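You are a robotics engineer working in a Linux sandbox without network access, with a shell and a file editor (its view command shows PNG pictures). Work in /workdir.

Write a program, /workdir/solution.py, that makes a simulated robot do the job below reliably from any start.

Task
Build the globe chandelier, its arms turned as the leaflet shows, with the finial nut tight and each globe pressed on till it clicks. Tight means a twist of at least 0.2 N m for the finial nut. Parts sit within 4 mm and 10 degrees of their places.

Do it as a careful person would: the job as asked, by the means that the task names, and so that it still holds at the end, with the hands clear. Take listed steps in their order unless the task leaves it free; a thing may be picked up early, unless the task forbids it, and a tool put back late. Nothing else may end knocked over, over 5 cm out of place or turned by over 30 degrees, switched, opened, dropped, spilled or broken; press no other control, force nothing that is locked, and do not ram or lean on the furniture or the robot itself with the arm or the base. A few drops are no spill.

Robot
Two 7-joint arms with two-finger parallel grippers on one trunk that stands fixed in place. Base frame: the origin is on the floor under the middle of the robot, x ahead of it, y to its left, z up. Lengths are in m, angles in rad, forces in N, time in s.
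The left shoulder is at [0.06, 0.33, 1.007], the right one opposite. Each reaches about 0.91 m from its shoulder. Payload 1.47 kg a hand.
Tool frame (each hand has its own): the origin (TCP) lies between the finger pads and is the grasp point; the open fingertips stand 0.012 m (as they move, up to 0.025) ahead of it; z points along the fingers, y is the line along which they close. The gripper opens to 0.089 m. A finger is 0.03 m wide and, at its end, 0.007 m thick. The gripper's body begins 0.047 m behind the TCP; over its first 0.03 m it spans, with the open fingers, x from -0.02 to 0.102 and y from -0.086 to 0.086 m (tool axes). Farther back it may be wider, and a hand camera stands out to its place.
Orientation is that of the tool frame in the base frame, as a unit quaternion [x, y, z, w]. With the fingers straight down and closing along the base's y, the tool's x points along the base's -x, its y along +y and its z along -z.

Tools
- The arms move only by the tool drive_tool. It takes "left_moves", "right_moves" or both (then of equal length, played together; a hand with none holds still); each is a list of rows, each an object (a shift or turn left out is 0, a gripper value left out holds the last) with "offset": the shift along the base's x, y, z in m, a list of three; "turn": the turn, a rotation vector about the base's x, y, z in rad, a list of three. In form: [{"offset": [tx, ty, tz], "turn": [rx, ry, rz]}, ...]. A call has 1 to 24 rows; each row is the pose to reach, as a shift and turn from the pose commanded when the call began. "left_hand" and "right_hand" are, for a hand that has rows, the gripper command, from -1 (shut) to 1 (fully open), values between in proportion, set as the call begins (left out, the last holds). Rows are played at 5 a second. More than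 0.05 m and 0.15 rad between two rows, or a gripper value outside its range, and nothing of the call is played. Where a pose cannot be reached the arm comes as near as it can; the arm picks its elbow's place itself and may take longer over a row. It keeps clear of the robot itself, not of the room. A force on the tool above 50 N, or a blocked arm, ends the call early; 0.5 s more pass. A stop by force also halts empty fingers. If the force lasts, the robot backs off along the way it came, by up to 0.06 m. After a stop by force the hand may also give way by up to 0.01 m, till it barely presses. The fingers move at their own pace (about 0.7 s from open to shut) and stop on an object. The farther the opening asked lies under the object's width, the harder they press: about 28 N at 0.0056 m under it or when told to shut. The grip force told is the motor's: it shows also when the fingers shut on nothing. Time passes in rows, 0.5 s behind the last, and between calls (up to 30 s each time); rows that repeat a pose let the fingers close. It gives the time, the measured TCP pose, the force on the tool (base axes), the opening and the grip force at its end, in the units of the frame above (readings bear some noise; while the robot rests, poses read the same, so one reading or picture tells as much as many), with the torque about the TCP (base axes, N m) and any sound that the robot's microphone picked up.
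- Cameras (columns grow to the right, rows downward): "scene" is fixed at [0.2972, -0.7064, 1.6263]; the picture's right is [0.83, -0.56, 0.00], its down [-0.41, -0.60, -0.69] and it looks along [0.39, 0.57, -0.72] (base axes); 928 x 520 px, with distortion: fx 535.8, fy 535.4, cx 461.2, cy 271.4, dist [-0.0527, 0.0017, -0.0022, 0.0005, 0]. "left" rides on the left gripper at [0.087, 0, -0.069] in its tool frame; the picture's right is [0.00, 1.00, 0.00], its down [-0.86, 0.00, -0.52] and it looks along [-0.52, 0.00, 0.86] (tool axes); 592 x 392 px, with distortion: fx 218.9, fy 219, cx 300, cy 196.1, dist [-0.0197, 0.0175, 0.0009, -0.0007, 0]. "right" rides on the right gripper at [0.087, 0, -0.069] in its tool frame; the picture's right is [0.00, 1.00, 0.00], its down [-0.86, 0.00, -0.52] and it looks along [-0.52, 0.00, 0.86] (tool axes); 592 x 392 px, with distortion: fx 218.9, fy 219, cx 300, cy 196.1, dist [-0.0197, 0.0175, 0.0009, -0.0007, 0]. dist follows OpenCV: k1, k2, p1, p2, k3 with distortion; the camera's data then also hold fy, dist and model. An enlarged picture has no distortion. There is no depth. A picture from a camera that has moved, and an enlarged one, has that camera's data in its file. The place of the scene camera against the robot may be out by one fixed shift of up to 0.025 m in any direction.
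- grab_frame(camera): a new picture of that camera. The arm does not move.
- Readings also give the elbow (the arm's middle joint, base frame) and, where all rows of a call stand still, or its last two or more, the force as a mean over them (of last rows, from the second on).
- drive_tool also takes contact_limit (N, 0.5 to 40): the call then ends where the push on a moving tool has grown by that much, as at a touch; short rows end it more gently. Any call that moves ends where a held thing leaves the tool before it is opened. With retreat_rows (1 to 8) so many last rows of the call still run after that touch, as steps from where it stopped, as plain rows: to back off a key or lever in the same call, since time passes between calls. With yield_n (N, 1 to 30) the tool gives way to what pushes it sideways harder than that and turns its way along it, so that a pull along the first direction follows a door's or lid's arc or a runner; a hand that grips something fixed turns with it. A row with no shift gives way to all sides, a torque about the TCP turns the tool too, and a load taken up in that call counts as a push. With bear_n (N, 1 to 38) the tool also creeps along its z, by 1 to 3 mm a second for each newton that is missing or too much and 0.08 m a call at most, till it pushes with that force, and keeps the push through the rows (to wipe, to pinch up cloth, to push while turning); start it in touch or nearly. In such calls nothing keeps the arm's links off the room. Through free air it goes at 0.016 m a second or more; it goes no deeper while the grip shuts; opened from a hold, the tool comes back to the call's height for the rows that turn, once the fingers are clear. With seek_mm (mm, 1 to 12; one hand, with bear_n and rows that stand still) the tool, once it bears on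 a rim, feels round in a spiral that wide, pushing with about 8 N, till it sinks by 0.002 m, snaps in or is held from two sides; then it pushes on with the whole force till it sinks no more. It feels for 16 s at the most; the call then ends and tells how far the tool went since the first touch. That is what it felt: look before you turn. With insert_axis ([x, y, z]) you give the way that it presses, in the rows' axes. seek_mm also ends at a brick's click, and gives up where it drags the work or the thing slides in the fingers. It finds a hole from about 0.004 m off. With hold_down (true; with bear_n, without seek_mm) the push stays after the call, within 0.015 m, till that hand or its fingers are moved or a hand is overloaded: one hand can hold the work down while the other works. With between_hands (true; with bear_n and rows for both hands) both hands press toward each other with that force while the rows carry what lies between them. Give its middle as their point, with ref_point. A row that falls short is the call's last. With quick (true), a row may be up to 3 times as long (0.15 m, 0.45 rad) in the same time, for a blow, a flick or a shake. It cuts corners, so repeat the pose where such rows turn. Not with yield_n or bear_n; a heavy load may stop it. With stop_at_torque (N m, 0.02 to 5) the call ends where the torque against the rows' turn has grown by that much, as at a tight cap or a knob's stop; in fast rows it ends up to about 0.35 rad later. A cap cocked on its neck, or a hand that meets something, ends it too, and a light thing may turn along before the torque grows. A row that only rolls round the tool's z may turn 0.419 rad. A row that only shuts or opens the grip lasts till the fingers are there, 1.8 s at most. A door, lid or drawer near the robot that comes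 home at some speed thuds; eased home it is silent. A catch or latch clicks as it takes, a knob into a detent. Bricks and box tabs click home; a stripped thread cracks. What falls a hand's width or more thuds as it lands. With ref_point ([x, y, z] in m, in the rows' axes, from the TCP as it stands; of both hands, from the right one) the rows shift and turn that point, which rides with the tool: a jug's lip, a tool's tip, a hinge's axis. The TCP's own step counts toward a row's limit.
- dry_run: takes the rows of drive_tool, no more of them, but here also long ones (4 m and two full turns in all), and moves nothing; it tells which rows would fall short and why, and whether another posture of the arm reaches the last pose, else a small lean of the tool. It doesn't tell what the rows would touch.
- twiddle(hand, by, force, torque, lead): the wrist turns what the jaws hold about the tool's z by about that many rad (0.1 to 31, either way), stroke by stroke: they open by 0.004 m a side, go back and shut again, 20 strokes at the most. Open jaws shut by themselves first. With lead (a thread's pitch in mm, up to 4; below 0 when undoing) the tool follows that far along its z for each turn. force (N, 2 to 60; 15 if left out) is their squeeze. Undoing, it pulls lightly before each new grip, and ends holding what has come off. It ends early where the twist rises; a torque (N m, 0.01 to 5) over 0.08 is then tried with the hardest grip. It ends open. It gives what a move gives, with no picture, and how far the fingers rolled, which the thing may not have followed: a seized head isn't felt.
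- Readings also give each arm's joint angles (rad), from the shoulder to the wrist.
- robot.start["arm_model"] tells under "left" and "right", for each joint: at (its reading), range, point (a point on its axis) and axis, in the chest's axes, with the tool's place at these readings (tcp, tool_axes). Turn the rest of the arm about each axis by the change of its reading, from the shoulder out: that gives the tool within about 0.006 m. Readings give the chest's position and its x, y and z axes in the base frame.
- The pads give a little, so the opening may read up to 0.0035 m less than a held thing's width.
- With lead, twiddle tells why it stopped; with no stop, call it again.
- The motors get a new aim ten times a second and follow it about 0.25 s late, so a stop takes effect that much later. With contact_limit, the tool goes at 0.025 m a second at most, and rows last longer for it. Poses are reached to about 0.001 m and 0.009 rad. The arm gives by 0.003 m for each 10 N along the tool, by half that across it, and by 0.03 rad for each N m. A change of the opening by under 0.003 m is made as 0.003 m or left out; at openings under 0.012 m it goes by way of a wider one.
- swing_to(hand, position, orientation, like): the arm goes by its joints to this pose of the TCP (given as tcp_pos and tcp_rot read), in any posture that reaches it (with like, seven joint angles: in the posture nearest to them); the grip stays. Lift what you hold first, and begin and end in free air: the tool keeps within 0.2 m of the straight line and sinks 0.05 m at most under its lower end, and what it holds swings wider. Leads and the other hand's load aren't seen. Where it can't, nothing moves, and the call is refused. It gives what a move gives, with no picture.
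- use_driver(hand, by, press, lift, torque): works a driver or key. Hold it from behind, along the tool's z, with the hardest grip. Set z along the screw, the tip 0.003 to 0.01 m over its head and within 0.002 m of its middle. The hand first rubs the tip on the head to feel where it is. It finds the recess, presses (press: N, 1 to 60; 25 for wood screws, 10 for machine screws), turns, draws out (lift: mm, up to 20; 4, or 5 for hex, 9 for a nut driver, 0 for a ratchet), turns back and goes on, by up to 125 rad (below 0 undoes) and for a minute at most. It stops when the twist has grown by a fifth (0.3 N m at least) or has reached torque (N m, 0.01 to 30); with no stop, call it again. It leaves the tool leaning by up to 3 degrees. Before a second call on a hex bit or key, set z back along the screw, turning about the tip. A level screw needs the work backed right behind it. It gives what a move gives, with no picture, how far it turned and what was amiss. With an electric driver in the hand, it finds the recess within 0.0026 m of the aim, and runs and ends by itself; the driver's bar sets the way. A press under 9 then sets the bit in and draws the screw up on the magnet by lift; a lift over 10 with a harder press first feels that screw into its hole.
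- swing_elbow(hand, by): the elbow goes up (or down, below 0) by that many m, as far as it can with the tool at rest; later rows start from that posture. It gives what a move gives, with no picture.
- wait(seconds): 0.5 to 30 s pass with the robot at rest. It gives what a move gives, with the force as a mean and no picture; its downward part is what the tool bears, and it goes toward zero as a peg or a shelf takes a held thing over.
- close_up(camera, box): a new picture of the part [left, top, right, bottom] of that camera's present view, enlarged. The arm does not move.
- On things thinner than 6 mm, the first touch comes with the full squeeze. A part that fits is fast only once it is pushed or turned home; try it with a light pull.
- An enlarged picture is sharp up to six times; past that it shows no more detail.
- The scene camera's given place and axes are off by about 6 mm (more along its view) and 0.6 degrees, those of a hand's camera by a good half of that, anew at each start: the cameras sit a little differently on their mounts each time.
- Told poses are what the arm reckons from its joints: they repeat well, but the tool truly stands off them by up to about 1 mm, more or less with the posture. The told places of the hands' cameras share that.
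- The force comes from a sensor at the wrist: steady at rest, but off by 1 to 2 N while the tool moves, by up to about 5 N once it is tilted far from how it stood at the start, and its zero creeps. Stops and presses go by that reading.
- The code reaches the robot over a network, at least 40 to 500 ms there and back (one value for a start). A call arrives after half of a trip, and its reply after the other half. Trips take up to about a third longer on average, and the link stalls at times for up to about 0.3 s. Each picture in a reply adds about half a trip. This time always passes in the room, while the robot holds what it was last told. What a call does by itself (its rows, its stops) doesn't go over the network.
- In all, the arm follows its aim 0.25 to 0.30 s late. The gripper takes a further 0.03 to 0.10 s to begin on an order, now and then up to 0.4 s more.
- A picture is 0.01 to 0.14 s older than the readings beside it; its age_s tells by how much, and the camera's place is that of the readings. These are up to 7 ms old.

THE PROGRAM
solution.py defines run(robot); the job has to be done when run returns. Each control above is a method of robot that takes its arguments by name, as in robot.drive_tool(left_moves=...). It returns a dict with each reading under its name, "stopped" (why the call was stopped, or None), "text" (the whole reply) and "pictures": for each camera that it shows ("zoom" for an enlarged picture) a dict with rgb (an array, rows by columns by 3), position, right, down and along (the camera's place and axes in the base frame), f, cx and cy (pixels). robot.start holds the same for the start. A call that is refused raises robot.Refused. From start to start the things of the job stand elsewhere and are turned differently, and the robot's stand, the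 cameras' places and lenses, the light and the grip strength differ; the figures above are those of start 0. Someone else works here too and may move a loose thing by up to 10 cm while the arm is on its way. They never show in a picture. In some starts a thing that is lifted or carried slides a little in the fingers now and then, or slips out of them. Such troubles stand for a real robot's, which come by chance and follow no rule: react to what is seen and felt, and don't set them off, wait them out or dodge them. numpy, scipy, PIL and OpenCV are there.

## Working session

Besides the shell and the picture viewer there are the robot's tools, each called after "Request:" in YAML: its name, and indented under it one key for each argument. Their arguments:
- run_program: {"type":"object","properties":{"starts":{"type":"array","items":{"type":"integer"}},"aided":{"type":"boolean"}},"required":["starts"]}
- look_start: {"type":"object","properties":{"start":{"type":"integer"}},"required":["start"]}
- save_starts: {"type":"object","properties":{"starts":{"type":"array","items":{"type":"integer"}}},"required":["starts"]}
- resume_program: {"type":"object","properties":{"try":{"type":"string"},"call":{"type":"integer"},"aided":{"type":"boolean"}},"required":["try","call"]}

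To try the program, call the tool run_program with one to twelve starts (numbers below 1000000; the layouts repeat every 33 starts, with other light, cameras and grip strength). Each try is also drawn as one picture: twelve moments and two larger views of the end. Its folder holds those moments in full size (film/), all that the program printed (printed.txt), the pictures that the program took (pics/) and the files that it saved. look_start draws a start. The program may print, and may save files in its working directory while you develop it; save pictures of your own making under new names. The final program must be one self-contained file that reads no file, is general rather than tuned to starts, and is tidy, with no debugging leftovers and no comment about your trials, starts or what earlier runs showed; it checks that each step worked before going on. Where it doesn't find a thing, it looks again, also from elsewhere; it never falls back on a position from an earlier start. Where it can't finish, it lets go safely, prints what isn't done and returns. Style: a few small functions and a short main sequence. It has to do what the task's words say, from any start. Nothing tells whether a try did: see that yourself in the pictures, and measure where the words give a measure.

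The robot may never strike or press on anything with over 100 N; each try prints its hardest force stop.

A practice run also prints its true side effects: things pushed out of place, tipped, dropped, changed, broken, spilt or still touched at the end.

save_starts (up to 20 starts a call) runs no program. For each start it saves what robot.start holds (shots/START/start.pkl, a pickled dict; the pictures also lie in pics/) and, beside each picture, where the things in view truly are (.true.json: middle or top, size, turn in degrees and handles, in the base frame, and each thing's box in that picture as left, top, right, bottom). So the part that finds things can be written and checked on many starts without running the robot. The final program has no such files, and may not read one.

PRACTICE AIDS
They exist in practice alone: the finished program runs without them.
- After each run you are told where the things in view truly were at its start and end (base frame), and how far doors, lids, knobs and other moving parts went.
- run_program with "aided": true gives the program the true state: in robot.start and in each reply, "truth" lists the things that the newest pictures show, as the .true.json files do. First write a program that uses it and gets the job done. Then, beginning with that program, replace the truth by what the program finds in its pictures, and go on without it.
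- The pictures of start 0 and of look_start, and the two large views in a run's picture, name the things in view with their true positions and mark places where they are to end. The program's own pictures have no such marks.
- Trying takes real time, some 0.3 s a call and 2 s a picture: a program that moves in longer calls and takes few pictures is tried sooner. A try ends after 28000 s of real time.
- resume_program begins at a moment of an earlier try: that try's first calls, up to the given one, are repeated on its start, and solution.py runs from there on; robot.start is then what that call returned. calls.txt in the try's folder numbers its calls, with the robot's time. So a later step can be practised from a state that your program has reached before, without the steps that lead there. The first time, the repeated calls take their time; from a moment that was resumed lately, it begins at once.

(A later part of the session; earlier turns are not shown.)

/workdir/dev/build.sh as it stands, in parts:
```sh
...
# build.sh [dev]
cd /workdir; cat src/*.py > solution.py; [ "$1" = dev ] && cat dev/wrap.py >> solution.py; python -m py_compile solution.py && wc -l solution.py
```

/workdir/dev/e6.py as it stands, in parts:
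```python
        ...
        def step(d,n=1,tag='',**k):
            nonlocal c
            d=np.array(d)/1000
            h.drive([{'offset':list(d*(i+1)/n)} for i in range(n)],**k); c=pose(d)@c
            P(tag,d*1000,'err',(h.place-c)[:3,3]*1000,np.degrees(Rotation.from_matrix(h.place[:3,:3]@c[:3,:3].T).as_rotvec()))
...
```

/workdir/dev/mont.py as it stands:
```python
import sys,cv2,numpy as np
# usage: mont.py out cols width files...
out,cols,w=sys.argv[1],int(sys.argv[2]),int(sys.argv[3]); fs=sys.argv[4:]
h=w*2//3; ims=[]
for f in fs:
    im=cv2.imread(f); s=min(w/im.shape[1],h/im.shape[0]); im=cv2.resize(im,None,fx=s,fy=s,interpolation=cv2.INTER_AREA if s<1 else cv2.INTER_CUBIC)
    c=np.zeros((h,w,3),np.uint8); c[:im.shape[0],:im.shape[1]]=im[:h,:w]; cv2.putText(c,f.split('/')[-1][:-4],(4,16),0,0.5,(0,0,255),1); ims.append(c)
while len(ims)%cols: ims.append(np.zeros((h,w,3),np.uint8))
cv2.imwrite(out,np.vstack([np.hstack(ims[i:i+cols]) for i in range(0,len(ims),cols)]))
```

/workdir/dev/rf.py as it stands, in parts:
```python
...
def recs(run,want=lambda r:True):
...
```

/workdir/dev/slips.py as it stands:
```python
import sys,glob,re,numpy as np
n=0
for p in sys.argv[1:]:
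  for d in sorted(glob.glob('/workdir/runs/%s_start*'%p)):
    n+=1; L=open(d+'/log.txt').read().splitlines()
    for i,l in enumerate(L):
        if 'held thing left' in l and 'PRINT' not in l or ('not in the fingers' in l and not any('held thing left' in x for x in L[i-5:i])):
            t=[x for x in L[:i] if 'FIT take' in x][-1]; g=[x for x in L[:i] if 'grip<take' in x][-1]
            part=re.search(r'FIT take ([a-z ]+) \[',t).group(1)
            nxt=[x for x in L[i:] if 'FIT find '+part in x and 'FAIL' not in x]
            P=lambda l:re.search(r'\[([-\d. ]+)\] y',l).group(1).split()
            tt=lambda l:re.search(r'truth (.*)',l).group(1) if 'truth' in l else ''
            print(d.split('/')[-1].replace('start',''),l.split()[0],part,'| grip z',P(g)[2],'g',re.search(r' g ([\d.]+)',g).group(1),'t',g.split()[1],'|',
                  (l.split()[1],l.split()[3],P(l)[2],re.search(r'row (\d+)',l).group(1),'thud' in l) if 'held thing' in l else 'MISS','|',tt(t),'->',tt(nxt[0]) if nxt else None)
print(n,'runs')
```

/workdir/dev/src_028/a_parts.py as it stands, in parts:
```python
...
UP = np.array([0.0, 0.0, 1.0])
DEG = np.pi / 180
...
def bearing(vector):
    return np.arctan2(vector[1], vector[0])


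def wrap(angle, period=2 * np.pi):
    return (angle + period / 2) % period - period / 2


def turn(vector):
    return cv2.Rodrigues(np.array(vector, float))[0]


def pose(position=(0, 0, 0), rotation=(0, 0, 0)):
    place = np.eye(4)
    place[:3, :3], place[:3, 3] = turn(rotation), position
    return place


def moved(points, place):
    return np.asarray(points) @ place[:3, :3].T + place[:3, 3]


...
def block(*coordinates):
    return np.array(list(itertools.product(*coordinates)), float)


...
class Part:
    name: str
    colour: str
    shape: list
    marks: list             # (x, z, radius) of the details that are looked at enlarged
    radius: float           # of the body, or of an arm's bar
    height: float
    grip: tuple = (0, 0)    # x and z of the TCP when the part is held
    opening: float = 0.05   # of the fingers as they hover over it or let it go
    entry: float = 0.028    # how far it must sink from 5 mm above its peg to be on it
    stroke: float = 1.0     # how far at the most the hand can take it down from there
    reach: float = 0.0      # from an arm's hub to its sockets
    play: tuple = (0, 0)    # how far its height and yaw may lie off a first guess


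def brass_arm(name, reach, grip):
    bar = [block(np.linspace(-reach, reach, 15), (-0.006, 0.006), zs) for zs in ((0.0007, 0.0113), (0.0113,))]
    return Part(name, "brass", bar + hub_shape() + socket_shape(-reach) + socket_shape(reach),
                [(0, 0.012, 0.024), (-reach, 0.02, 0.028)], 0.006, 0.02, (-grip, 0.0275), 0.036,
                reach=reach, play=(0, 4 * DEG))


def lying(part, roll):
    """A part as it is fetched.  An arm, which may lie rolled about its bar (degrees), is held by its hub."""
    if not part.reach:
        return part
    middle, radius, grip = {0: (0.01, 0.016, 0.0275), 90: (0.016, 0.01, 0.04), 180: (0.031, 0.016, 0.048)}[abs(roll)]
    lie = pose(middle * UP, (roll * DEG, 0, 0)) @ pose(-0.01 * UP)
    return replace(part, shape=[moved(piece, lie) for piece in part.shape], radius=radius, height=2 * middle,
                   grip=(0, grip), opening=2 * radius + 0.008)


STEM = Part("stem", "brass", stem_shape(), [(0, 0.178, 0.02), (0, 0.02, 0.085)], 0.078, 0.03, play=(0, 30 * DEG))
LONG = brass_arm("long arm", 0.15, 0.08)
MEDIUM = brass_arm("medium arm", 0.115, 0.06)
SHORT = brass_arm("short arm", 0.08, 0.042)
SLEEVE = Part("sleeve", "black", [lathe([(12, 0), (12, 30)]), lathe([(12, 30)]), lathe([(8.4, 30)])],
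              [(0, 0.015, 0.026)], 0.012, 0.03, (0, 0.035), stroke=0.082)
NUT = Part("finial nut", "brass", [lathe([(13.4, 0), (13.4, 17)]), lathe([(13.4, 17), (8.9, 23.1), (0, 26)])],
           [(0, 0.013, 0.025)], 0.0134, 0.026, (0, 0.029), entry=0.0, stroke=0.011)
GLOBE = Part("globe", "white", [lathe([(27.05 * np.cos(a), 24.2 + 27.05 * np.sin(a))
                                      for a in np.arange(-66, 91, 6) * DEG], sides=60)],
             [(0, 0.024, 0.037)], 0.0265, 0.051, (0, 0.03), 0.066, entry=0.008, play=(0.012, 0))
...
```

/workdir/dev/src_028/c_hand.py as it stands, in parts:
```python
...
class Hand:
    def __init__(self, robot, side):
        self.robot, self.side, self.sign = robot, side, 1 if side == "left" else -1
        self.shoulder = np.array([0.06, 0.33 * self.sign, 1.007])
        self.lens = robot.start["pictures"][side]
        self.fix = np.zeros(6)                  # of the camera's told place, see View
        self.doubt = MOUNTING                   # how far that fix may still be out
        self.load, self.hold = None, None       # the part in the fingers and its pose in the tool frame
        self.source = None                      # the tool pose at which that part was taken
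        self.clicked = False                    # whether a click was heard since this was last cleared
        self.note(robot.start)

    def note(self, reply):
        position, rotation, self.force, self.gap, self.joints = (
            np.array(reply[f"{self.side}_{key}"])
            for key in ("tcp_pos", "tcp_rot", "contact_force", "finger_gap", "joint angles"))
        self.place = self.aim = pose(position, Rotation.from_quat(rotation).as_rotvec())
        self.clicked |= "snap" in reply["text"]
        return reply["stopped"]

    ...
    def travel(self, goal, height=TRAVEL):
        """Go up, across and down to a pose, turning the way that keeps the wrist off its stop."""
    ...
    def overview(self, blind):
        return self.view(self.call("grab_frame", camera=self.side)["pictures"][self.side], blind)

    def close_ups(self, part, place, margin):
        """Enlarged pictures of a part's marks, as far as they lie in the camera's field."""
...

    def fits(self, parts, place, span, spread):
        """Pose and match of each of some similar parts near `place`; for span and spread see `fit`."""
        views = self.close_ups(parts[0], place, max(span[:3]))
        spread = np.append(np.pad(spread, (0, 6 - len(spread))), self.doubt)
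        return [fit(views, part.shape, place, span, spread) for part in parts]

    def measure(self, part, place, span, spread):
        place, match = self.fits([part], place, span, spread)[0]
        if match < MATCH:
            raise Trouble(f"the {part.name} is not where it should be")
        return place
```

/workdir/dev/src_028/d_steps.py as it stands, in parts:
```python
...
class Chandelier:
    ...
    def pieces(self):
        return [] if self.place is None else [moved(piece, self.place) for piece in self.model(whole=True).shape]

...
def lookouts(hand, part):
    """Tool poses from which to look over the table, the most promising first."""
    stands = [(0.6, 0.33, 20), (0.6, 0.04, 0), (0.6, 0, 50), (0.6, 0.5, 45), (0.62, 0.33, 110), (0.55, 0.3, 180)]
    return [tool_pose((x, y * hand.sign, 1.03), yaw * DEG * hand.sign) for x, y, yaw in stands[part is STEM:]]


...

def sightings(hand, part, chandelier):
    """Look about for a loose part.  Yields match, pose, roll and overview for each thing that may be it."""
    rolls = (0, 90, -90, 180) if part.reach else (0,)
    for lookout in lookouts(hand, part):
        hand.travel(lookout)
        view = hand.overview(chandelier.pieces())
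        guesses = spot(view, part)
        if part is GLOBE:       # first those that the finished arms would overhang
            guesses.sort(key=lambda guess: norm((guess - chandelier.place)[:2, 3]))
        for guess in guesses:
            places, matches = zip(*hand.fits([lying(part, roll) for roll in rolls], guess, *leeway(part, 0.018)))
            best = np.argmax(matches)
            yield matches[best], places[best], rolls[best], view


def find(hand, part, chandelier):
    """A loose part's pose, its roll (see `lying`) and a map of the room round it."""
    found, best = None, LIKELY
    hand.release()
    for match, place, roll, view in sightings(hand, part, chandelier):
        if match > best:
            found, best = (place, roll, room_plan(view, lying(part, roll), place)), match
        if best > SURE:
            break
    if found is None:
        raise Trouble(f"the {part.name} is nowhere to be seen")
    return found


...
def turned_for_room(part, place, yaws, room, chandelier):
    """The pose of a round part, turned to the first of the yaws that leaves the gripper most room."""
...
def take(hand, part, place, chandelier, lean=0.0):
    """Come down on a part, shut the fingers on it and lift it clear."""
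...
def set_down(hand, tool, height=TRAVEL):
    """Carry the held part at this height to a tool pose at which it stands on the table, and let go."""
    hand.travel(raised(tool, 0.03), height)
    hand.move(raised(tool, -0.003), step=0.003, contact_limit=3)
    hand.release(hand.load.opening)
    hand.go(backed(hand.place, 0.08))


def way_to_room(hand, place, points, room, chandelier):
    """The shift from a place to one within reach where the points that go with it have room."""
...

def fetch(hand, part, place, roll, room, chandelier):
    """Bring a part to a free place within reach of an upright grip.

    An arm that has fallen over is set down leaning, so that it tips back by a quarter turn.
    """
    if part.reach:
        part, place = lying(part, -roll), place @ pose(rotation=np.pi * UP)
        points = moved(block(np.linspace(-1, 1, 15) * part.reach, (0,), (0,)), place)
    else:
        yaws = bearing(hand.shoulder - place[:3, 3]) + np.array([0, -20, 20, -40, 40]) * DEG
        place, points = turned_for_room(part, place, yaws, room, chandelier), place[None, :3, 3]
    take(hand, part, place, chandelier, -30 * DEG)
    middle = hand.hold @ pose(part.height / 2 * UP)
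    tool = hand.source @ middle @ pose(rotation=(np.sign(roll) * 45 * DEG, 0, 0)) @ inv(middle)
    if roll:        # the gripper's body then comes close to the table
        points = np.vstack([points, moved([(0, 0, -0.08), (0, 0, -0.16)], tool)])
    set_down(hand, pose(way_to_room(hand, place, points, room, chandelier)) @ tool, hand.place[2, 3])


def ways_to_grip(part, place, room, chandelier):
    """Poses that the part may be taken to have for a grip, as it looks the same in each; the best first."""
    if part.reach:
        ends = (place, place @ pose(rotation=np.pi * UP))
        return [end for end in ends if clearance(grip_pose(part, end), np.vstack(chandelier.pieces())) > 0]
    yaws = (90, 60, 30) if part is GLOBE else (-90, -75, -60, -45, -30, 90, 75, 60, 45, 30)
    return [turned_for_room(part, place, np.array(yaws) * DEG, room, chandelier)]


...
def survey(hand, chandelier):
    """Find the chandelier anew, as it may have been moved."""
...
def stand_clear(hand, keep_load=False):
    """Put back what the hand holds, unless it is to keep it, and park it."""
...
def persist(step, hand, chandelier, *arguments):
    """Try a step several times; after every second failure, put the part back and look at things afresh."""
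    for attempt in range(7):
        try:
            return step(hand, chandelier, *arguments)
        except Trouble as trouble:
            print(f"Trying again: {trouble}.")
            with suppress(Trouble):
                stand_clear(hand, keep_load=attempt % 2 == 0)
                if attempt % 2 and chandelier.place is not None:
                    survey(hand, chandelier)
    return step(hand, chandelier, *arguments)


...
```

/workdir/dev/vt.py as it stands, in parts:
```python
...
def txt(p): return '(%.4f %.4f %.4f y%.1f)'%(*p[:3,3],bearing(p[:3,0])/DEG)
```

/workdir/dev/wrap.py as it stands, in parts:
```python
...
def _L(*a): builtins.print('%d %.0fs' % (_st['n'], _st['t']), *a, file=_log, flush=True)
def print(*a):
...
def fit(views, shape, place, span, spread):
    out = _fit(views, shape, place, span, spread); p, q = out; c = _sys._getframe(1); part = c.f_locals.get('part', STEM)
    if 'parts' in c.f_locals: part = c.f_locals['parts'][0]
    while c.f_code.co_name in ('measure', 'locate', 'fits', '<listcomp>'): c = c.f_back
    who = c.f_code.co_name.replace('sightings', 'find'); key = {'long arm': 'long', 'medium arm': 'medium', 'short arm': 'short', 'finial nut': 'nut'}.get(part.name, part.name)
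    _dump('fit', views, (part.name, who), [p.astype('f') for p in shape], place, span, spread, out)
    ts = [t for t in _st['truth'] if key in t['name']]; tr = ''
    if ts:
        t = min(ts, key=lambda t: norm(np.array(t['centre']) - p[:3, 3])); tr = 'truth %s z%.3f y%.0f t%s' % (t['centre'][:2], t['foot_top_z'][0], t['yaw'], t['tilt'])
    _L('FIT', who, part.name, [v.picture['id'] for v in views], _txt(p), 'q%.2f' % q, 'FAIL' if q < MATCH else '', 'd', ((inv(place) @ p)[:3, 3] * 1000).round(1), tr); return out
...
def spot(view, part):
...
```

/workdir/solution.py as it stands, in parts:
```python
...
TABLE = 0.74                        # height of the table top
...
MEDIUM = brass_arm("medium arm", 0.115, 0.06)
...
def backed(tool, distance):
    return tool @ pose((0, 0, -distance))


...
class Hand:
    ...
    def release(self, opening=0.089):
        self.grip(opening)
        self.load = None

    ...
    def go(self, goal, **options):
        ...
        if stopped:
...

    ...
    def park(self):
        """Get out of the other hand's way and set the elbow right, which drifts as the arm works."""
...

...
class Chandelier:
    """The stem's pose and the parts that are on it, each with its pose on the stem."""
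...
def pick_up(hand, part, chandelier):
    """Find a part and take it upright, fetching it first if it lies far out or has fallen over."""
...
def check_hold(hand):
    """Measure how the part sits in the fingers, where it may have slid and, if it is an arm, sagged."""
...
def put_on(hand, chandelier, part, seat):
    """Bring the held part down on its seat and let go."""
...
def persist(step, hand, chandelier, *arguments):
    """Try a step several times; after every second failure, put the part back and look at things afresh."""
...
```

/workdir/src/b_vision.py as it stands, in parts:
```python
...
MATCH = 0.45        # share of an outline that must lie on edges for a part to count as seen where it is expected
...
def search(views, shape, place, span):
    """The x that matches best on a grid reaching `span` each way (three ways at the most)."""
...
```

```bash
cd /workdir; grep -n "PRINT" runs/028_start576457/log.txt | head -3; n=$(grep -n "PRINT" runs/028_start576457/log.txt | head -1 | cut -d: -f1); sed -n "$((n-14)),$((n+12))p" runs/028_start576457/log.txt | cut -c1-200; ls runs/028_start576457/pics | grep png | sed -n '45,75p' | tr '\n' ' '
```

```text
128:125 182s PRINT Trying again: the sleeve is not in the fingers.
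210:205 285s PRINT Trying again: the sleeve is nowhere to be seen.
234:228 309s PRINT Trying again: the sleeve is nowhere to be seen.
112 165s SPOT sleeve ['0.658 -0.472 0', '0.598 -0.406 0']
113 165s FIT find sleeve [113] (0.6603 -0.4741 0.7405 y0.0 r-0.0 p-0.0) q1.00  d [ 2.3 -2.1  0.5] truth [0.66, -0.475] z0.740 y-110 t0
114 167s   r grip<release [ 0.5997 -0.3301  1.0291] y-20 l0.2 F [-0.4, 0.1, 0.1] T [-0.02, -0.06, 0.01] g 0.0499 q 0.0 0.2 -2.8  
115 169s   r travel<take [ 0.6608 -0.494   1.0166] y-90 l0.2 F [-0.1, 0.2, 0.3] T [-0.02, -0.02, 0.0] g 0.0499 q -0.1 0.6 -1.9  
116 171s   r travel<take [ 0.6607 -0.4943  0.8559] y-90 l0.4 F [-0.3, 0.0, 0.1] T [0.01, -0.05, 0.0] g 0.0499 q -0.1 0.6 -1.9  
117 171s FIT take sleeve [117] (0.6599 -0.4723 0.7414 y-90.0 r0.0 p-0.0) q1.00  d [-1.7 -0.4  1. ] truth [0.66, -0.475] z0.740 y-110 t0
118 172s   r grip<take [ 0.6607 -0.4942  0.856 ] y-90 l0.4 F [-0.3, 0.1, 0.0] T [-0.01, -0.05, 0.0] g 0.0348 q -0.1 0.6 -1.9  
119 174s   r take<pick_up [ 0.6591 -0.4722  0.826 ] y-90 l0.2 F [0.2, 0.0, 0.4] T [0.0, 0.02, 0.01] g 0.0348 q -0.1 0.6 -1.9  
120 176s   r take<pick_up [ 0.6592 -0.472   0.7758] y-90 l0.2 F [-0.1, 0.0, 0.2] T [0.0, -0.02, 0.0] g 0.0348 q -0.1 0.7 -1.9  
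121 177s   r grip<take [ 0.6595 -0.472   0.7762] y-90 l0.2 F [0.0, -0.1, 0.5] T [0.0, -0.02, 0.0] g 0.0235 q -0.1 0.7 -1.9  
122 178s   r take<pick_up [ 0.6599 -0.4722  0.7829] y-90 l0.2 F [0.0, 0.2, 0.0] T [-0.02, 0.0, 0.0] g 0.0235 q -0.1 0.7 -1.9  
123 180s   r take<pick_up [ 0.6594 -0.4721  0.8566] y-90 l0.1 F [-0.1, 0.1, 0.0] T [-0.02, -0.01, 0.0] g 0.0167 q -0.1 0.6 -1.9  
124 181s   r grip<release [ 0.6594 -0.4724  0.8558] y-90 l0.2 F [-0.2, 0.1, 0.1] T [-0.02, -0.03, 0.0] g 0.0499 q -0.1 0.6 -1.9  
125 182s   r take<pick_up [ 0.6596 -0.4721  0.8569] y-90 l0.2 F [0.1, 0.0, 0.0] T [0.0, 0.02, 0.01] g 0.0499 q -0.1 0.6 -1.9  
125 182s PRINT Trying again: the sleeve is not in the fingers.
126 184s   r travel<park [ 0.6598 -0.472   1.0143] y-90 l0.1 F [0.1, -0.2, -0.3] T [0.03, 0.01, 0.01] g 0.0499 q -0.1 0.5 -1.9  
127 186s   r travel<park [ 0.4604 -0.3598  1.0301] y-45 l0.1 F [0.1, -0.1, -0.1] T [0.01, 0.02, 0.0] g 0.0499 q 0.1 -0.3 -2.4  
128 187s   r grip<release [ 0.4606 -0.3598  1.0299] y-45 l0.3 F [0.0, 0.0, -0.2] T [0.0, 0.0, 0.0] g 0.0889 q 0.1 -0.3 -2.4  
129 189s   r travel<sightings [ 0.6002 -0.3301  1.0303] y-20 l0.3 F [0.3, -0.1, 0.0] T [0.02, 0.03, 0.01] g 0.0889 q 0.1 0.2 -2.8  
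130 189s SPOT sleeve ['0.596 -0.406 0', '0.664 -0.484 0']
131 189s FIT find sleeve [131] (0.5974 -0.4056 0.7407 y0.0 r-0.0 p-0.0) q1.00  d [1.4 0.4 0.7] truth [0.597, -0.407] z0.740 y-99 t0
132 191s   r grip<release [ 0.5998 -0.3302  1.0302] y-20 l0.3 F [-0.2, 0.0, 0.0] T [0.0, -0.03, 0.0] g 0.0499 q 0.1 0.2 -2.8  
133 193s   r travel<take [ 0.5973 -0.4253  1.0153] y-90 l0.3 F [0.1, 0.2, 0.1] T [-0.03, 0.02, 0.01] g 0.0499 q 0.1 0.2 -1.8  
134 195s   r travel<take [ 0.5975 -0.426   0.8558] y-90 l0.3 F [0.0, 0.1, 0.5] T [-0.01, -0.01, 0.01] g 0.0499 q 0.1 0.4 -1.8  
135 195s FIT take sleeve [135] (0.5968 -0.4040 0.7412 y-90.0 r0.0 p-0.0) q1.00  d [-1.6 -0.7  0.5] truth [0.597, -0.407] z0.740 y-99 t0
136 196s   r grip<take [ 0.5973 -0.4256  0.8556] y-90 l0.4 F [-0.1, -0.1, 0.2] T [0.02, -0.01, 0.01] g 0.0348 q 0.1 0.4 -1.8  
137 197s   r take<pick_up [ 0.5968 -0.4032  0.8267] y-90 l0.4 F [0.0, 0.0, 0.1] T [0.0, 0.0, 0.01] g 0.0348 q 0.1 0.4 -1.8  
134_right.png 135_zoom.png 139_zoom.png 154_right.png 155_zoom.png 160_zoom.png 171_zoom.png 172_zoom.png 173_zoom.png 179_zoom.png 183_left.png 184_zoom.png 185_zoom.png 190_zoom.png 191_zoom.png 202_zoom.png 203_zoom.png 204_zoom.png 205_zoom.png 213_zoom.png 214_zoom.png 219_right.png 220_zoom.png 222_right.png 223_zoom.png 225_right.png 226_zoom.png 228_right.png 229_zoom.png 232_right.png 233_zoom.png 
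```

```bash
cd /workdir; python dev/slips.py 015 016 017 018 019 021 023 025 028 | grep -v MISS | cut -c1-220; python dev/mont.py /tmp/m.png 3 500 runs/028_start576457/pics/154_right.png runs/028_start576457/pics/219_right.png runs/028_start576457/pics/220_zoom.png runs/028_start576457/pics/223_zoom.png runs/028_start576457/pics/226_zoom.png runs/028_start576457/pics/229_zoom.png
```

```text
016_11 161 medium arm | grip z 0.7687 g 0.012 t 232s | ('236s', 'travel<look_past_load', '0.9663', '4', True) | [0.676, 0.395] z0.740 y-3 t0 -> [0.678, 0.392] z0.740 y0 t0
016_7 200 short arm | grip z 0.7693 g 0.012 t 284s | ('287s', 'travel<look_past_load', '1.0072', '5', True) | [0.707, 0.227] z0.740 y12 t0 -> [0.706, 0.228] z0.740 y14 t0
017_16 227 short arm | grip z 0.7693 g 0.012 t 328s | ('361s', 'travel<park', '1.0183', '1', False) | [0.618, 0.243] z0.740 y13 t0 -> None
017_17 76 long arm | grip z 0.77 g 0.0121 t 123s | ('126s', 'take<pick_up', '0.8506', '5', False) | [0.709, 0.313] z0.740 y-5 t0 -> [0.706, 0.312] z0.740 y-4 t0
017_17 97 long arm | grip z 0.7696 g 0.0121 t 153s | ('157s', 'travel<look_past_load', '0.9603', '4', True) | [0.706, 0.312] z0.740 y-4 t0 -> [0.709, 0.307] z0.740 y-5 t0
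017_18 146 medium arm | grip z 0.7695 g 0.012 t 216s | ('219s', 'take<pick_up', '0.82', '4', False) | [0.785, 0.395] z0.740 y-4 t0 -> [0.784, 0.394] z0.740 y-3 t0
017_18 167 medium arm | grip z 0.77 g 0.012 t 244s | ('247s', 'travel<look_past_load', '0.8583', '1', False) | [0.784, 0.394] z0.740 y-3 t0 -> [0.783, 0.393] z0.740 y-3 t0
017_47 499 short arm | grip z 0.7732 g 0.0332 t 756s | ('759s', 'take<fetch', '0.8531', '5', False) | [0.702, 0.136] z0.740 y9 t0 -> [0.716, 0.08] z0.740 y42 t0
018_40 241 short arm | grip z 0.7684 g 0.0121 t 352s | ('356s', 'travel<look_past_load', '0.9741', '4', True) | [0.707, 0.227] z0.740 y12 t0 -> [0.708, 0.227] z0.740 y20 t0
019_33 139 medium arm | grip z 0.7697 g 0.0122 t 217s | ('225s', 'travel<look_past_load', '1.0157', '6', True) | [0.728, 0.425] z0.740 y7 t0 -> [0.719, 0.266] z0.740 y1 t0
019_49 192 short arm | grip z 0.7682 g 0.012 t 290s | ('294s', 'travel<look_past_load', '1.0159', '5', True) | [0.618, 0.243] z0.740 y13 t0 -> [0.613, 0.246] z0.740 y5 t0
019_50 194 short arm | grip z 0.7706 g 0.012 t 321s | ('324s', 'take<pick_up', '0.8205', '4', False) | [0.68, 0.228] z0.740 y8 t0 -> [0.679, 0.227] z0.740 y8 t0
021_84 126 long arm | grip z 0.7706 g 0.0121 t 189s | ('192s', 'take<pick_up', '0.8255', '4', False) | [0.681, 0.301] z0.740 y2 t0 -> [0.681, 0.301] z0.740 y3 t0
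021_84 150 long arm | grip z 0.7701 g 0.0121 t 221s | ('224s', 'take<pick_up', '0.8508', '5', False) | [0.681, 0.301] z0.740 y3 t0 -> [0.683, 0.299] z0.740 y3 t0
023_84 155 medium arm | grip z 0.7692 g 0.0121 t 263s | ('268s', 'travel<look_past_load', '1.016', '5', True) | [0.785, 0.395] z0.740 y-4 t0 -> [0.788, 0.597] z0.737 y-4 t90
025_106 209 short arm | grip z 0.7689 g 0.012 t 343s | ('346s', 'take<pick_up', '0.8275', '4', False) | [0.707, 0.227] z0.740 y12 t0 -> [0.708, 0.226] z0.740 y6 t0
028_123456 159 medium arm | grip z 0.7689 g 0.012 t 232s | ('236s', 'travel<look_past_load', '0.9664', '4', True) | [0.666, 0.382] z0.740 y18 t0 -> [0.67, 0.373] z0.740 y16 t0
82 runs
```

View /tmp/m.png

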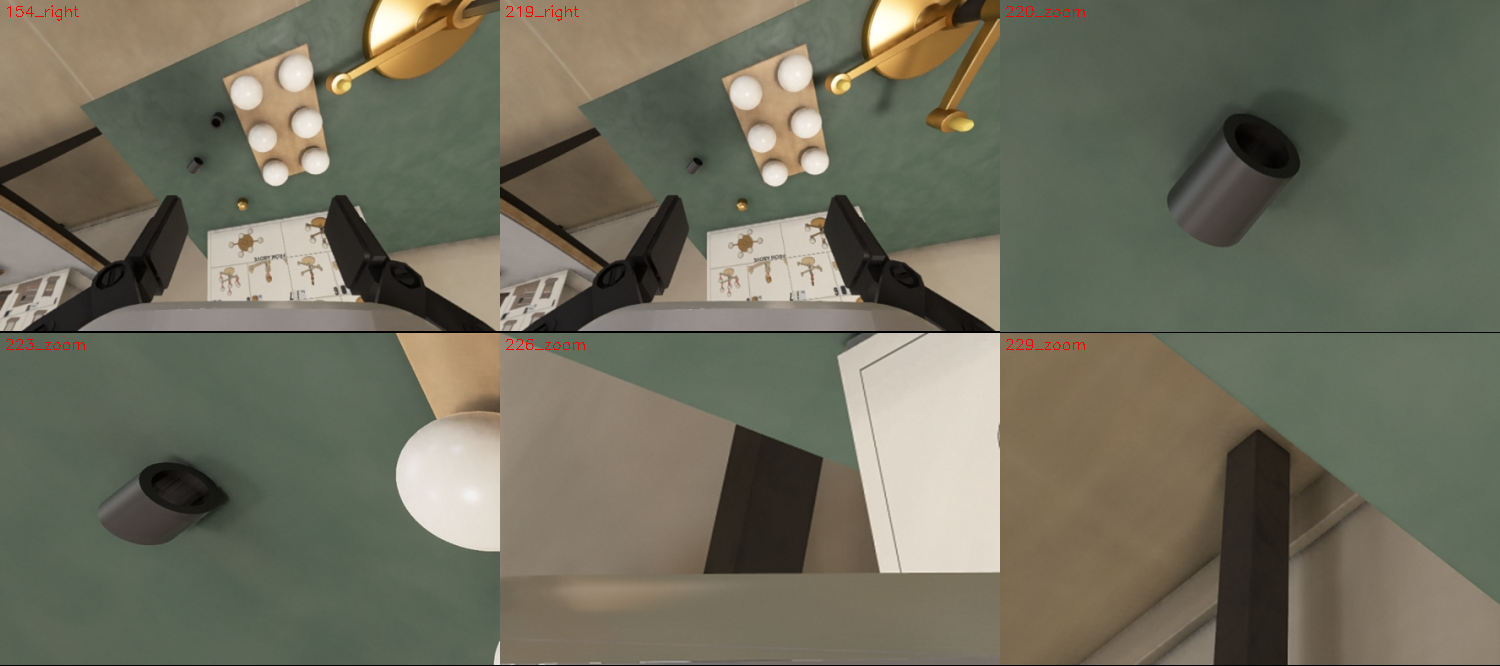

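```bash
cd /workdir; grep -E "(sleeve|nut|globe) is not in the fingers" runs/*/printed.txt | cut -c1-140; python dev/slips.py 015 016 017 018 019 021 023 025 028 | grep MISS | cut -c1-200
```

```text
runs/016_start12/printed.txt:107 160s Trying again: the sleeve is not in the fingers.
runs/016_start7/printed.txt:246 346s Trying again: the finial nut is not in the fingers.
runs/019_start42/printed.txt:112 170s Trying again: the sleeve is not in the fingers.
runs/021_start66/printed.txt:325 918s Trying again: the finial nut is not in the fingers.
runs/021_start66/printed.txt:351 967s Trying again: the finial nut is not in the fingers.
runs/021_start66/printed.txt:373 1008s Trying again: the finial nut is not in the fingers.
runs/021_start66/printed.txt:416 1090s Trying again: the finial nut is not in the fingers.
runs/021_start66/printed.txt:444 1139s Trying again: the finial nut is not in the fingers.
runs/021_start66/printed.txt:465 1177s Stopped: the finial nut is not in the fingers. Not done: putting on the finial nut, puttin
runs/023_start68/printed.txt:110 166s Trying again: the sleeve is not in the fingers.
runs/023_start77/printed.txt:204 326s Trying again: the sleeve is not in the fingers.
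runs/025_start99/printed.txt:230 345s Trying again: the finial nut is not in the fingers.
runs/027_start77777/printed.txt:Trying again: the sleeve is not in the fingers.
runs/028_start576457/printed.txt:125 182s Trying again: the sleeve is not in the fingers.
runs/028_start913250/printed.txt:181 287s Trying again: the sleeve is not in the fingers.
016_12 107 sleeve | grip z 0.7766 g 0.0 t 158s | MISS | [0.617, -0.472] z0.740 y-79 t0 -> [0.555, -0.472] z0.740 y-79 t0
016_12 212 short arm | grip z 0.7772 g 0.0241 t 268s | MISS | [0.603, 0.158] z0.740 y18 t0 -> [0.603, 0.158] z0.740 y18 t0
016_12 228 short arm | grip z 0.7772 g 0.0241 t 268s | MISS | [0.603, 0.158] z0.740 y18 t0 -> [0.603, 0.158] z0.740 y18 t0
016_12 248 short arm | grip z 0.7772 g 0.0241 t 268s | MISS | [0.603, 0.158] z0.740 y18 t0 -> [0.603, 0.158] z0.740 y18 t0
016_12 264 short arm | grip z 0.7772 g 0.0241 t 268s | MISS | [0.603, 0.158] z0.740 y18 t0 -> [0.603, 0.158] z0.740 y18 t0
016_12 284 short arm | grip z 0.7772 g 0.0241 t 268s | MISS | [0.603, 0.158] z0.740 y18 t0 -> [0.603, 0.158] z0.740 y18 t0
016_12 300 short arm | grip z 0.7772 g 0.0241 t 268s | MISS | [0.603, 0.158] z0.740 y18 t0 -> [0.603, 0.158] z0.740 y18 t0
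016_12 320 short arm | grip z 0.7772 g 0.0241 t 268s | MISS | [0.603, 0.158] z0.740 y18 t0 -> [0.603, 0.158] z0.740 y18 t0
016_12 336 short arm | grip z 0.7772 g 0.0241 t 268s | MISS | [0.603, 0.158] z0.740 y18 t0 -> None
016_7 246 finial nut | grip z 0.77 g 0.0 t 343s | MISS | [0.738, -0.427] z0.740 y-117 t0 -> [0.771, -0.494] z0.740 y-116 t0
017_15 198 short arm | grip z 0.7682 g 0.0 t 359s | MISS | [0.691, 0.22] z0.740 y-9 t0 -> [0.697, 0.311] z0.740 y-7 t0
018_16 156 medium arm | grip z 0.769 g 0.0 t 248s | MISS | [0.632, 0.415] z0.740 y0 t0 -> [0.723, 0.453] z0.740 y3 t0
018_36 171 medium arm | grip z 0.7696 g 0.0 t 253s | MISS | [0.666, 0.382] z0.740 y18 t0 -> [0.746, 0.34] z0.740 y19 t0
019_33 156 medium arm | grip z 0.7697 g 0.0122 t 217s | MISS | [0.719, 0.266] z0.740 y1 t0 -> [0.719, 0.266] z0.740 y1 t0
019_33 177 medium arm | grip z 0.7697 g 0.0122 t 217s | MISS | [0.719, 0.266] z0.740 y1 t0 -> [0.719, 0.266] z0.740 y1 t0
019_33 193 medium arm | grip z 0.7697 g 0.0122 t 217s | MISS | [0.719, 0.266] z0.740 y1 t0 -> [0.719, 0.266] z0.740 y1 t0
019_33 214 medium arm | grip z 0.7697 g 0.0122 t 217s | MISS | [0.719, 0.266] z0.740 y1 t0 -> [0.719, 0.266] z0.740 y1 t0
019_33 230 medium arm | grip z 0.7697 g 0.0122 t 217s | MISS | [0.719, 0.266] z0.740 y1 t0 -> [0.719, 0.266] z0.740 y1 t0
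019_42 112 sleeve | grip z 0.7762 g 0.0 t 168s | MISS | [0.567, -0.441] z0.740 y-61 t0 -> [0.715, -0.439] z0.740 y-66 t0
021_66 325 finial nut | grip z 0.8423 g 0.0378 t 912s | MISS | [0.564, -0.051] z0.920 y-138 t0 -> [0.564, -0.051] z0.920 y-138 t0
021_66 351 finial nut | grip z 0.8421 g 0.0378 t 961s | MISS | [0.564, -0.051] z0.920 y-138 t0 -> [0.564, -0.051] z0.920 y-138 t0
021_66 373 finial nut | grip z 0.8421 g 0.0378 t 1003s | MISS | [0.564, -0.051] z0.920 y-138 t0 -> [0.564, -0.051] z0.920 y-138 t0
021_66 416 finial nut | grip z 0.842 g 0.0378 t 1085s | MISS | [0.564, -0.051] z0.920 y-138 t0 -> [0.564, -0.051] z0.920 y-138 t0
021_66 444 finial nut | grip z 0.8416 g 0.0378 t 1133s | MISS | [0.564, -0.051] z0.920 y-138 t0 -> [0.564, -0.051] z0.920 y-138 t0
021_66 465 finial nut | grip z 0.8423 g 0.0378 t 1172s | MISS | [0.564, -0.051] z0.920 y-138 t0 -> None
021_80 164 medium arm | grip z 0.768 g 0.0 t 227s | MISS | [0.743, 0.413] z0.740 y5 t0 -> [0.778, 0.356] z0.740 y5 t0
023_68 110 sleeve | grip z 0.7758 g 0.0 t 164s | MISS | [0.603, -0.448] z0.740 y-90 t0 -> [0.671, -0.443] z0.740 y-91 t0
023_74 137 medium arm | grip z 0.7702 g 0.0 t 230s | MISS | [0.721, 0.409] z0.740 y6 t0 -> [0.698, 0.315] z0.740 y6 t0
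023_77 204 sleeve | grip z 0.7761 g 0.0 t 323s | MISS | [0.562, -0.464] z0.740 y-70 t0 -> [0.618, -0.495] z0.740 y-71 t0
025_99 230 finial nut | grip z 0.7743 g 0.0 t 342s | MISS | [0.758, -0.461] z0.740 y-103 t0 -> [0.771, -0.515] z0.740 y-103 t0
028_576457 125 sleeve | grip z 0.7762 g 0.0235 t 177s | MISS | [0.66, -0.475] z0.740 y-110 t0 -> [0.597, -0.407] z0.740 y-99 t0
028_913250 181 sleeve | grip z 0.7758 g 0.0 t 284s | MISS | [0.574, -0.417] z0.740 y-75 t0 -> [0.625, -0.429] z0.740 y-75 t0
```

```bash
cd /workdir; python - <<'EOF'
def sub(f, old, new):
    s = open(f).read(); assert s.count(old) == 1, (f, old, s.count(old)); open(f, 'w').write(s.replace(old, new))
a, c, d = 'src/a_parts.py', 'src/c_hand.py', 'src/d_steps.py'
sub(a, '''    play: tuple = (0, 0)    # how far its height and yaw may lie off a first guess
''', '''    play: tuple = (0, 0)    # how far its height and yaw may lie off a first guess
    falls: tuple = ()       # the ways it may have fallen over: its roll (see `lying`) and its yaw off that guess
''')
sub(a, '''                reach=reach, play=(0, 4 * DEG))
''', '''                reach=reach, play=(0, 4 * DEG), falls=((90, 0), (-90, 0), (180, 0)))
''')
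s = open(a).read(); old = s[s.index('def lying'):s.index('STEM = Part')]
sub(a, old, '''def lying(part, roll):
    """A part as it is fetched, rolled by so many degrees.

    An arm rolls about its bar and is held by its hub; a round part lies on its side with its foot toward -x.
    """
    if part.reach:
        middle, radius, z = {0: (0.01, 0.016, 0.0275), 90: (0.016, 0.01, 0.04), 180: (0.031, 0.016, 0.048)}[abs(roll)]
        lie = pose(middle * UP, (roll * DEG, 0, 0)) @ pose(-0.01 * UP)
        part = replace(part, radius=radius, height=2 * middle, grip=(0, z), opening=2 * radius + 0.008)
    elif roll:
        lie = pose(part.radius * UP, (0, roll * DEG, 0)) @ pose(-part.height / 2 * UP)
        part = replace(part, height=2 * part.radius, grip=(0.002, 0.0275), play=(0, 15 * DEG))
    else:
        return part
    return replace(part, shape=[moved(piece, lie) for piece in part.shape])


''')
sub(a, '''(0, 0.035), stroke=0.082)''', '''(0, 0.035), stroke=0.082,
              falls=tuple((90, yaw) for yaw in range(105, 270, 30)))''')
sub(a, '''entry=0.0, stroke=0.011)''', '''entry=0.0, stroke=0.011,
           falls=tuple((90, yaw) for yaw in range(15, 360, 30)))''')
s = open(c).read(); old = s[s.index('    def fits('):s.index('        if match < MATCH:')]
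sub(c, old, '''    def match(self, views, part, place, span, spread):
        """Like `fit`, allowing for the doubt about this hand's camera."""
        return fit(views, part.shape, place, span, np.append(np.pad(spread, (0, 6 - len(spread))), self.doubt))

    def measure(self, part, place, span, spread):
        place, match = self.match(self.close_ups(part, place, max(span[:3])), part, place, span, spread)
''')
sub(c, '''        self.note(robot.start)
''', '''        self.failures = 0                       # of the step in hand
        self.note(robot.start)
''')
s = open(d).read(); old = s[s.index('def sightings'):s.index('def find(')]
sub(d, old, '''def examine(hand, part, guess):
    """Match, pose and roll of the way of lying that fits best; standing upright gets the benefit of the doubt."""
    views, options = hand.close_ups(part, guess, 0.018), []
    for roll, yaw in ((0, 0), *part.falls):
        option = lying(part, roll)
        place, match = hand.match(views, option, guess @ pose(rotation=yaw * DEG * UP), *leeway(option, 0.018))
        options.append((match - 0.08 * bool(roll), place, roll))
    return max(options, key=lambda option: option[0])


def sightings(hand, part, chandelier):
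    """Look about for a loose part, from elsewhere after failures.  Yields each thing that may be it, and the view."""
    for lookout in np.roll(lookouts(hand, part), -(hand.failures // 2), axis=0):
        hand.travel(lookout)
        view = hand.overview(chandelier.pieces())
        guesses = spot(view, part)
        if part is GLOBE:       # first those that the finished arms would overhang
            guesses.sort(key=lambda guess: norm((guess - chandelier.place)[:2, 3]))
        for guess in guesses:
            yield *examine(hand, part, guess), view


''')
s = open(d).read(); old = s[s.index('def fetch'):s.index('def ways_to_grip')]
sub(d, old, '''def righting(part, place, roll):
    """The turn about its middle after which a fallen part, when let go, tips back by a quarter turn."""
    if part.reach:
        return pose(rotation=(-np.sign(roll) * 45 * DEG, 0, 0))
    sideways = pose(rotation=(-90 * DEG - bearing(place[:3, 0])) * UP)      # as leaning outward is beyond reach
    return sideways @ pose(rotation=(0, -65 * DEG, 0))


def fetch(hand, part, place, roll, room, chandelier):
    """Bring a part to a free place within reach of an upright grip; one that has fallen over is righted there."""
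    if part.reach:
        roll, place = -roll, place @ pose(rotation=np.pi * UP)
    elif not roll:
        yaws = bearing(hand.shoulder - place[:3, 3]) + np.array([0, -20, 20, -40, 40]) * DEG
        place = turned_for_room(part, place, yaws, room, chandelier)
    part = lying(part, roll)
    take(hand, part, place, chandelier, -30 * DEG)
    tool, middle = hand.source, hand.hold @ pose(part.height / 2 * UP)
    points = moved(block(np.unique(np.linspace(-1, 1, 15) * part.reach), (0,), (0,)), place)
    if roll:        # the gripper's body or its camera then comes close to the table
        tool = tool @ middle @ righting(part, place, roll) @ inv(middle)
        low = [(0, 0, -0.08), (0, 0, -0.16)] if part.reach else [(0.05, 0, -0.05), (0.1, 0, -0.05)]
        points = np.vstack([points, moved(low, tool)])
    set_down(hand, pose(way_to_room(hand, place, points, room, chandelier)) @ tool, hand.place[2, 3])


''')
sub(d, '''    for attempt in range(7):
        try:
            return step(hand, chandelier, *arguments)
        except Trouble as trouble:
            print(f"Trying again: {trouble}.")
            with suppress(Trouble):
                stand_clear(hand, keep_load=attempt % 2 == 0)
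                if attempt % 2 and chandelier.place is not None:
                    survey(hand, chandelier)
    return step(hand, chandelier, *arguments)
''', '''    hand.failures = 0
    while hand.failures < 7:
        try:
            return step(hand, chandelier, *arguments)
        except Trouble as trouble:
            print(f"Trying again: {trouble}.")
            hand.failures += 1
            with suppress(Trouble):
                stand_clear(hand, keep_load=hand.failures % 2 == 1)
                if hand.failures % 2 == 0 and chandelier.place is not None:
                    survey(hand, chandelier)
    return step(hand, chandelier, *arguments)
''')
w = 'dev/wrap.py'
sub(w, '''part = c.f_locals.get('part', STEM)
    if 'parts' in c.f_locals: part = c.f_locals['parts'][0]
    while c.f_code.co_name in ('measure', 'locate', 'fits', '<listcomp>'): c = c.f_back
    who = c.f_code.co_name.replace('sightings', 'find');''', '''part = c.f_locals.get('part', STEM)
    while c.f_code.co_name in ('measure', 'locate', 'match', '<listcomp>'): c = c.f_back
    who = c.f_code.co_name.replace('examine', 'find');''')
EOF
python --version; cat src/*.py > /tmp/s.py; python -m py_compile /tmp/s.py; awk 'length>118' /tmp/s.py
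cat > dev/t_fall.py <<'EOF'
import sys
from rf import *
def leeway(part, slack):
    height, yaw = part.play
    return (slack, slack, height, 0, 0, yaw), (slack, slack, height + 0.0015, 0, 0, 3 * yaw)
P = {'sleeve': SLEEVE, 'finial nut': NUT}; t0 = time.time()
for d in sys.argv[1:]:
  for run in sorted(glob.glob('/workdir/runs/' + d)):
    for r in recs(run.split('/')[-1], lambda r: r['kind'] == 'fit' and r['name'][0] in P and r['name'][1] == 'find'):
        part = P[r['name'][0]]; guess = r['rest'][1]; out = []; t0 = time.time()
        for roll, yaw in ((0, 0), *part.falls):
            o = lying(part, roll); p, q = fit(r['views'], o.shape, guess @ pose(rotation=yaw * DEG * UP), *leeway(o, 0.018)); out.append((q, p))
        q, p = max(out[1:], key=lambda o: o[0])
        print(r['run'], r['ids'], part.name[-3:], 'up %.2f' % out[0][0], 'fallen %.2f' % q, txt(p), '%.1fs' % (time.time() - t0), np.round([o[0] for o in out[1:]], 2) if q > out[0][0] else '', flush=True)
EOF
cd dev; export OPENCV_NUM_THREADS=1 OMP_NUM_THREADS=1; timeout 500 python t_fall.py '028_start576457' | head -24
```

```text
Python 3.13.15
028_start576457 [113] eve up 1.00 fallen 0.47 (0.6613 -0.4752 0.7400 y133.3) 0.3s 
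028_start576457 [131] eve up 1.00 fallen 0.43 (0.5954 -0.4023 0.7401 y124.0) 0.3s 
028_start576457 [189] eve up 0.26 fallen 0.98 (0.6733 -0.4987 0.7404 y118.9) 0.3s [0.98 0.98 0.42 0.37 0.27 0.24]
028_start576457 [192] eve up 0.43 fallen 0.96 (0.6740 -0.5007 0.7405 y118.8) 0.3s [0.96 0.96 0.33 0.3  0.29 0.32]
028_start576457 [195] eve up 0.56 fallen 0.67 (0.9086 -0.6530 0.7403 y-148.2) 0.3s [0.24 0.25 0.57 0.61 0.67 0.25]
028_start576457 [198] eve up 0.28 fallen 0.47 (0.7439 -0.6560 0.7401 y-179.9) 0.3s [0.35 0.44 0.47 0.47 0.41 0.32]
028_start576457 [201] eve up 0.38 fallen 0.98 (0.6732 -0.4988 0.7405 y118.7) 0.3s [0.98 0.98 0.27 0.43 0.37 0.43]
028_start576457 [204] eve up 0.39 fallen 0.98 (0.6733 -0.4985 0.7403 y118.9) 0.3s [0.98 0.98 0.27 0.33 0.37 0.49]
028_start576457 [205] eve up 0.27 fallen 0.48 (0.4423 -0.2093 0.7401 y-117.1) 0.3s [0.47 0.32 0.38 0.24 0.48 0.29]
028_start576457 [211] eve up 0.28 fallen 0.98 (0.6739 -0.4987 0.7404 y118.9) 0.3s [0.98 0.98 0.42 0.43 0.29 0.64]
028_start576457 [214] eve up 0.42 fallen 0.96 (0.6735 -0.4997 0.7405 y118.9) 0.3s [0.96 0.96 0.36 0.33 0.33 0.35]
028_start576457 [217] eve up 0.31 fallen 0.65 (0.9073 -0.6519 0.7403 y-148.5) 0.3s [0.23 0.26 0.55 0.59 0.65 0.24]
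028_start576457 [222] eve up 0.29 fallen 0.96 (0.6733 -0.4990 0.7404 y118.8) 0.3s [0.96 0.96 0.24 0.4  0.37 0.45]
028_start576457 [223] eve up 0.30 fallen 0.53 (0.4766 -0.1735 0.7400 y89.9) 0.3s [0.53 0.28 0.33 0.25 0.46 0.5 ]
028_start576457 [224] eve up 0.25 fallen 0.41 (0.4141 -0.1691 0.7400 y158.5) 0.3s [0.25 0.34 0.41 0.27 0.2  0.28]
028_start576457 [227] eve up 0.33 fallen 0.98 (0.6733 -0.4988 0.7403 y118.9) 0.3s [0.98 0.98 0.25 0.33 0.38 0.46]
028_start576457 [228] eve up 0.26 fallen 0.50 (0.4425 -0.2091 0.7401 y-117.4) 0.3s [0.47 0.24 0.32 0.21 0.5  0.38]
028_start576457 [239] eve up 0.27 fallen 0.98 (0.6737 -0.4983 0.7404 y119.0) 0.3s [0.98 0.98 0.34 0.27 0.28 0.24]
028_start576457 [242] eve up 0.46 fallen 0.96 (0.6738 -0.5007 0.7406 y118.8) 0.3s [0.96 0.96 0.3  0.29 0.31 0.29]
028_start576457 [245] eve up 0.17 fallen 0.48 (0.9098 -0.6556 0.7404 y-147.7) 0.3s [0.19 0.26 0.41 0.44 0.48 0.17]
028_start576457 [248] eve up 0.28 fallen 0.47 (0.7436 -0.6570 0.7400 y-174.2) 0.4s [0.39 0.28 0.46 0.47 0.42 0.31]
028_start576457 [249] eve up 0.26 fallen 0.99 (0.6735 -0.4975 0.7402 y118.9) 0.3s [0.99 0.99 0.25 0.42 0.41 0.13]
028_start576457 [252] eve up 0.30 fallen 0.97 (0.6732 -0.4992 0.7405 y118.9) 0.4s [0.96 0.97 0.22 0.4  0.39 0.53]
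028_start576457 [253] eve up 0.32 fallen 0.53 (0.4462 -0.1839 0.7401 y-124.2) 0.3s [0.51 0.28 0.3  0.3  0.52 0.45]Traceback (most recent call last):
  File "/workdir/dev/t_fall.py", line 14, in <module>
    print(r['run'], r['ids'], part.name[-3:], 'up %.2f' % out[0][0], 'fallen %.2f' % q, txt(p), '%.1fs' % (time.time() - t0), np.round([o[0] for o in out[1:]], 2) if q > out[0][0] else '', flush=True)
    ~~~~~^^^^^^^^^^^^^^^^^^^^^^^^^^^^^^^^^^^^^^^^^^^^^^^^^^^^^^^^^^^^^^^^^^^^^^^^^^^^^^^^^^^^^^^^^^^^^^^^^^^^^^^^^^^^^^^^^^^^^^^^^^^^^^^^^^^^^^^^^^^^^^^^^^^^^^^^^^^^^^^^^^^^^^^^^^^^^^^^^^^^^^^^^^^^^^^
BrokenPipeError: [Errno 32] Broken pipe
Exception ignored on flushing sys.stdout:
BrokenPipeError: [Errno 32] Broken pipe
```

```bash
cd /workdir/dev; export OPENCV_NUM_THREADS=1 OMP_NUM_THREADS=1; (timeout 550 python t_fall.py '016*' '017*' '018*' '019*' > /tmp/f0.txt 2>&1 & timeout 550 python t_fall.py '023*' '025*' '028_start[!5]*' > /tmp/f1.txt 2>&1; wait); cat /tmp/f0.txt /tmp/f1.txt > /tmp/f.txt; wc -l /tmp/f.txt; python - <<'EOF'
import re, numpy as np
R=[(l,m[1],float(m[2]),float(m[3])) for l in open('/tmp/f.txt') for m in [re.search(r'(eve|nut) up (\S+) fallen (\S+)',l)] if m]
for k in ('eve','nut'):
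    a=np.array([r[2:] for r in R if r[1]==k and r[2]>.7]); print(k,len(a),np.percentile(a[:,0],[0,5,50]),np.percentile(a[:,1],[50,95,100]),np.percentile(a[:,0]-a[:,1],[0,5,50]))
for r in R:
    if r[3]>r[2]-.05 and r[3]>.55: print(r[0].strip()[:170])
EOF
```

```text
247 /tmp/f.txt
eve 150 [0.83 0.87 0.98] [0.44   0.6055 0.72  ] [0.28   0.3545 0.525 ]
nut 97 [0.99  0.998 1.   ] [0.85 0.93 0.96] [0.04 0.07 0.14]
019_start46 [214] nut up 1.00 fallen 0.96 (0.8192 -0.4420 0.7401 y-26.4) 0.6s
```

```bash
cd /workdir
cat > dev/e13.py <<'EOF'


# ---- experiment: lay a sleeve and the nut on their sides and take them again
def run(robot):
    left, right, chandelier = Hand(robot, "left"), Hand(robot, "right"), Chandelier()
    for hand in (right, left):
        hand.park()
    persist(bring_stem, left, chandelier)
    left.park()
    persist(calibrate, right, chandelier)
    rng = np.random.default_rng(int(robot.start['pictures']['left']['rgb'].sum()))

    def state(part):
        return [(t['name'][:8], t['centre'], t['yaw'], t['tilt']) for t in _st['truth'] if part.name[-3:] in t['name']]

    def get(part):
        for attempt in range(6):
            right.failures = attempt
            try:
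                pick_up(right, part, chandelier); check_hold(right); _L('EXP taken', part.name, attempt, state(part)); return True
            except Trouble as t:
                _L('EXP failed', part.name, attempt, t)
                with suppress(Trouble): stand_clear(right)

    def show(part, what):
        right.release(); right.travel(lookouts(right, MEDIUM)[0]); right.overview([])
        _L('EXP', what, state(part))

    def lay(part):
        at = pose((*(right.source[:2, 3] + rng.uniform(-.015, .015, 2) + (0, -.02)), TABLE + 0.024), rng.uniform(100, 260) * DEG * UP)
        with suppress(Trouble):
            right.travel(at @ pose(rotation=(0, 62 * DEG, 0)) @ pose(-part.height / 2 * UP) @ inv(right.hold), 0.9)
            right.release(0.04); right.go(backed(right.place, 0.06))
        show(part, 'dropped')

    for k in range(2):
        if not get(NUT): return show(NUT, 'lost')
        lay(NUT)
    if get(NUT): stand_clear(right)
    # one sleeve goes onto the stem, so that the other is the only one
    if not get(SLEEVE): return
    put_on(right, chandelier, SLEEVE, pose(0.06 * UP, np.pi * UP)); right.park()
    for k in range(2):
        if not get(SLEEVE): return show(SLEEVE, 'lost')
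        lay(SLEEVE)
    if get(SLEEVE): stand_clear(right)
    print('done')
EOF
cat src/*.py dev/e13.py dev/wrap.py > solution.py; python -m py_compile solution.py
```

```text
(no output)
```

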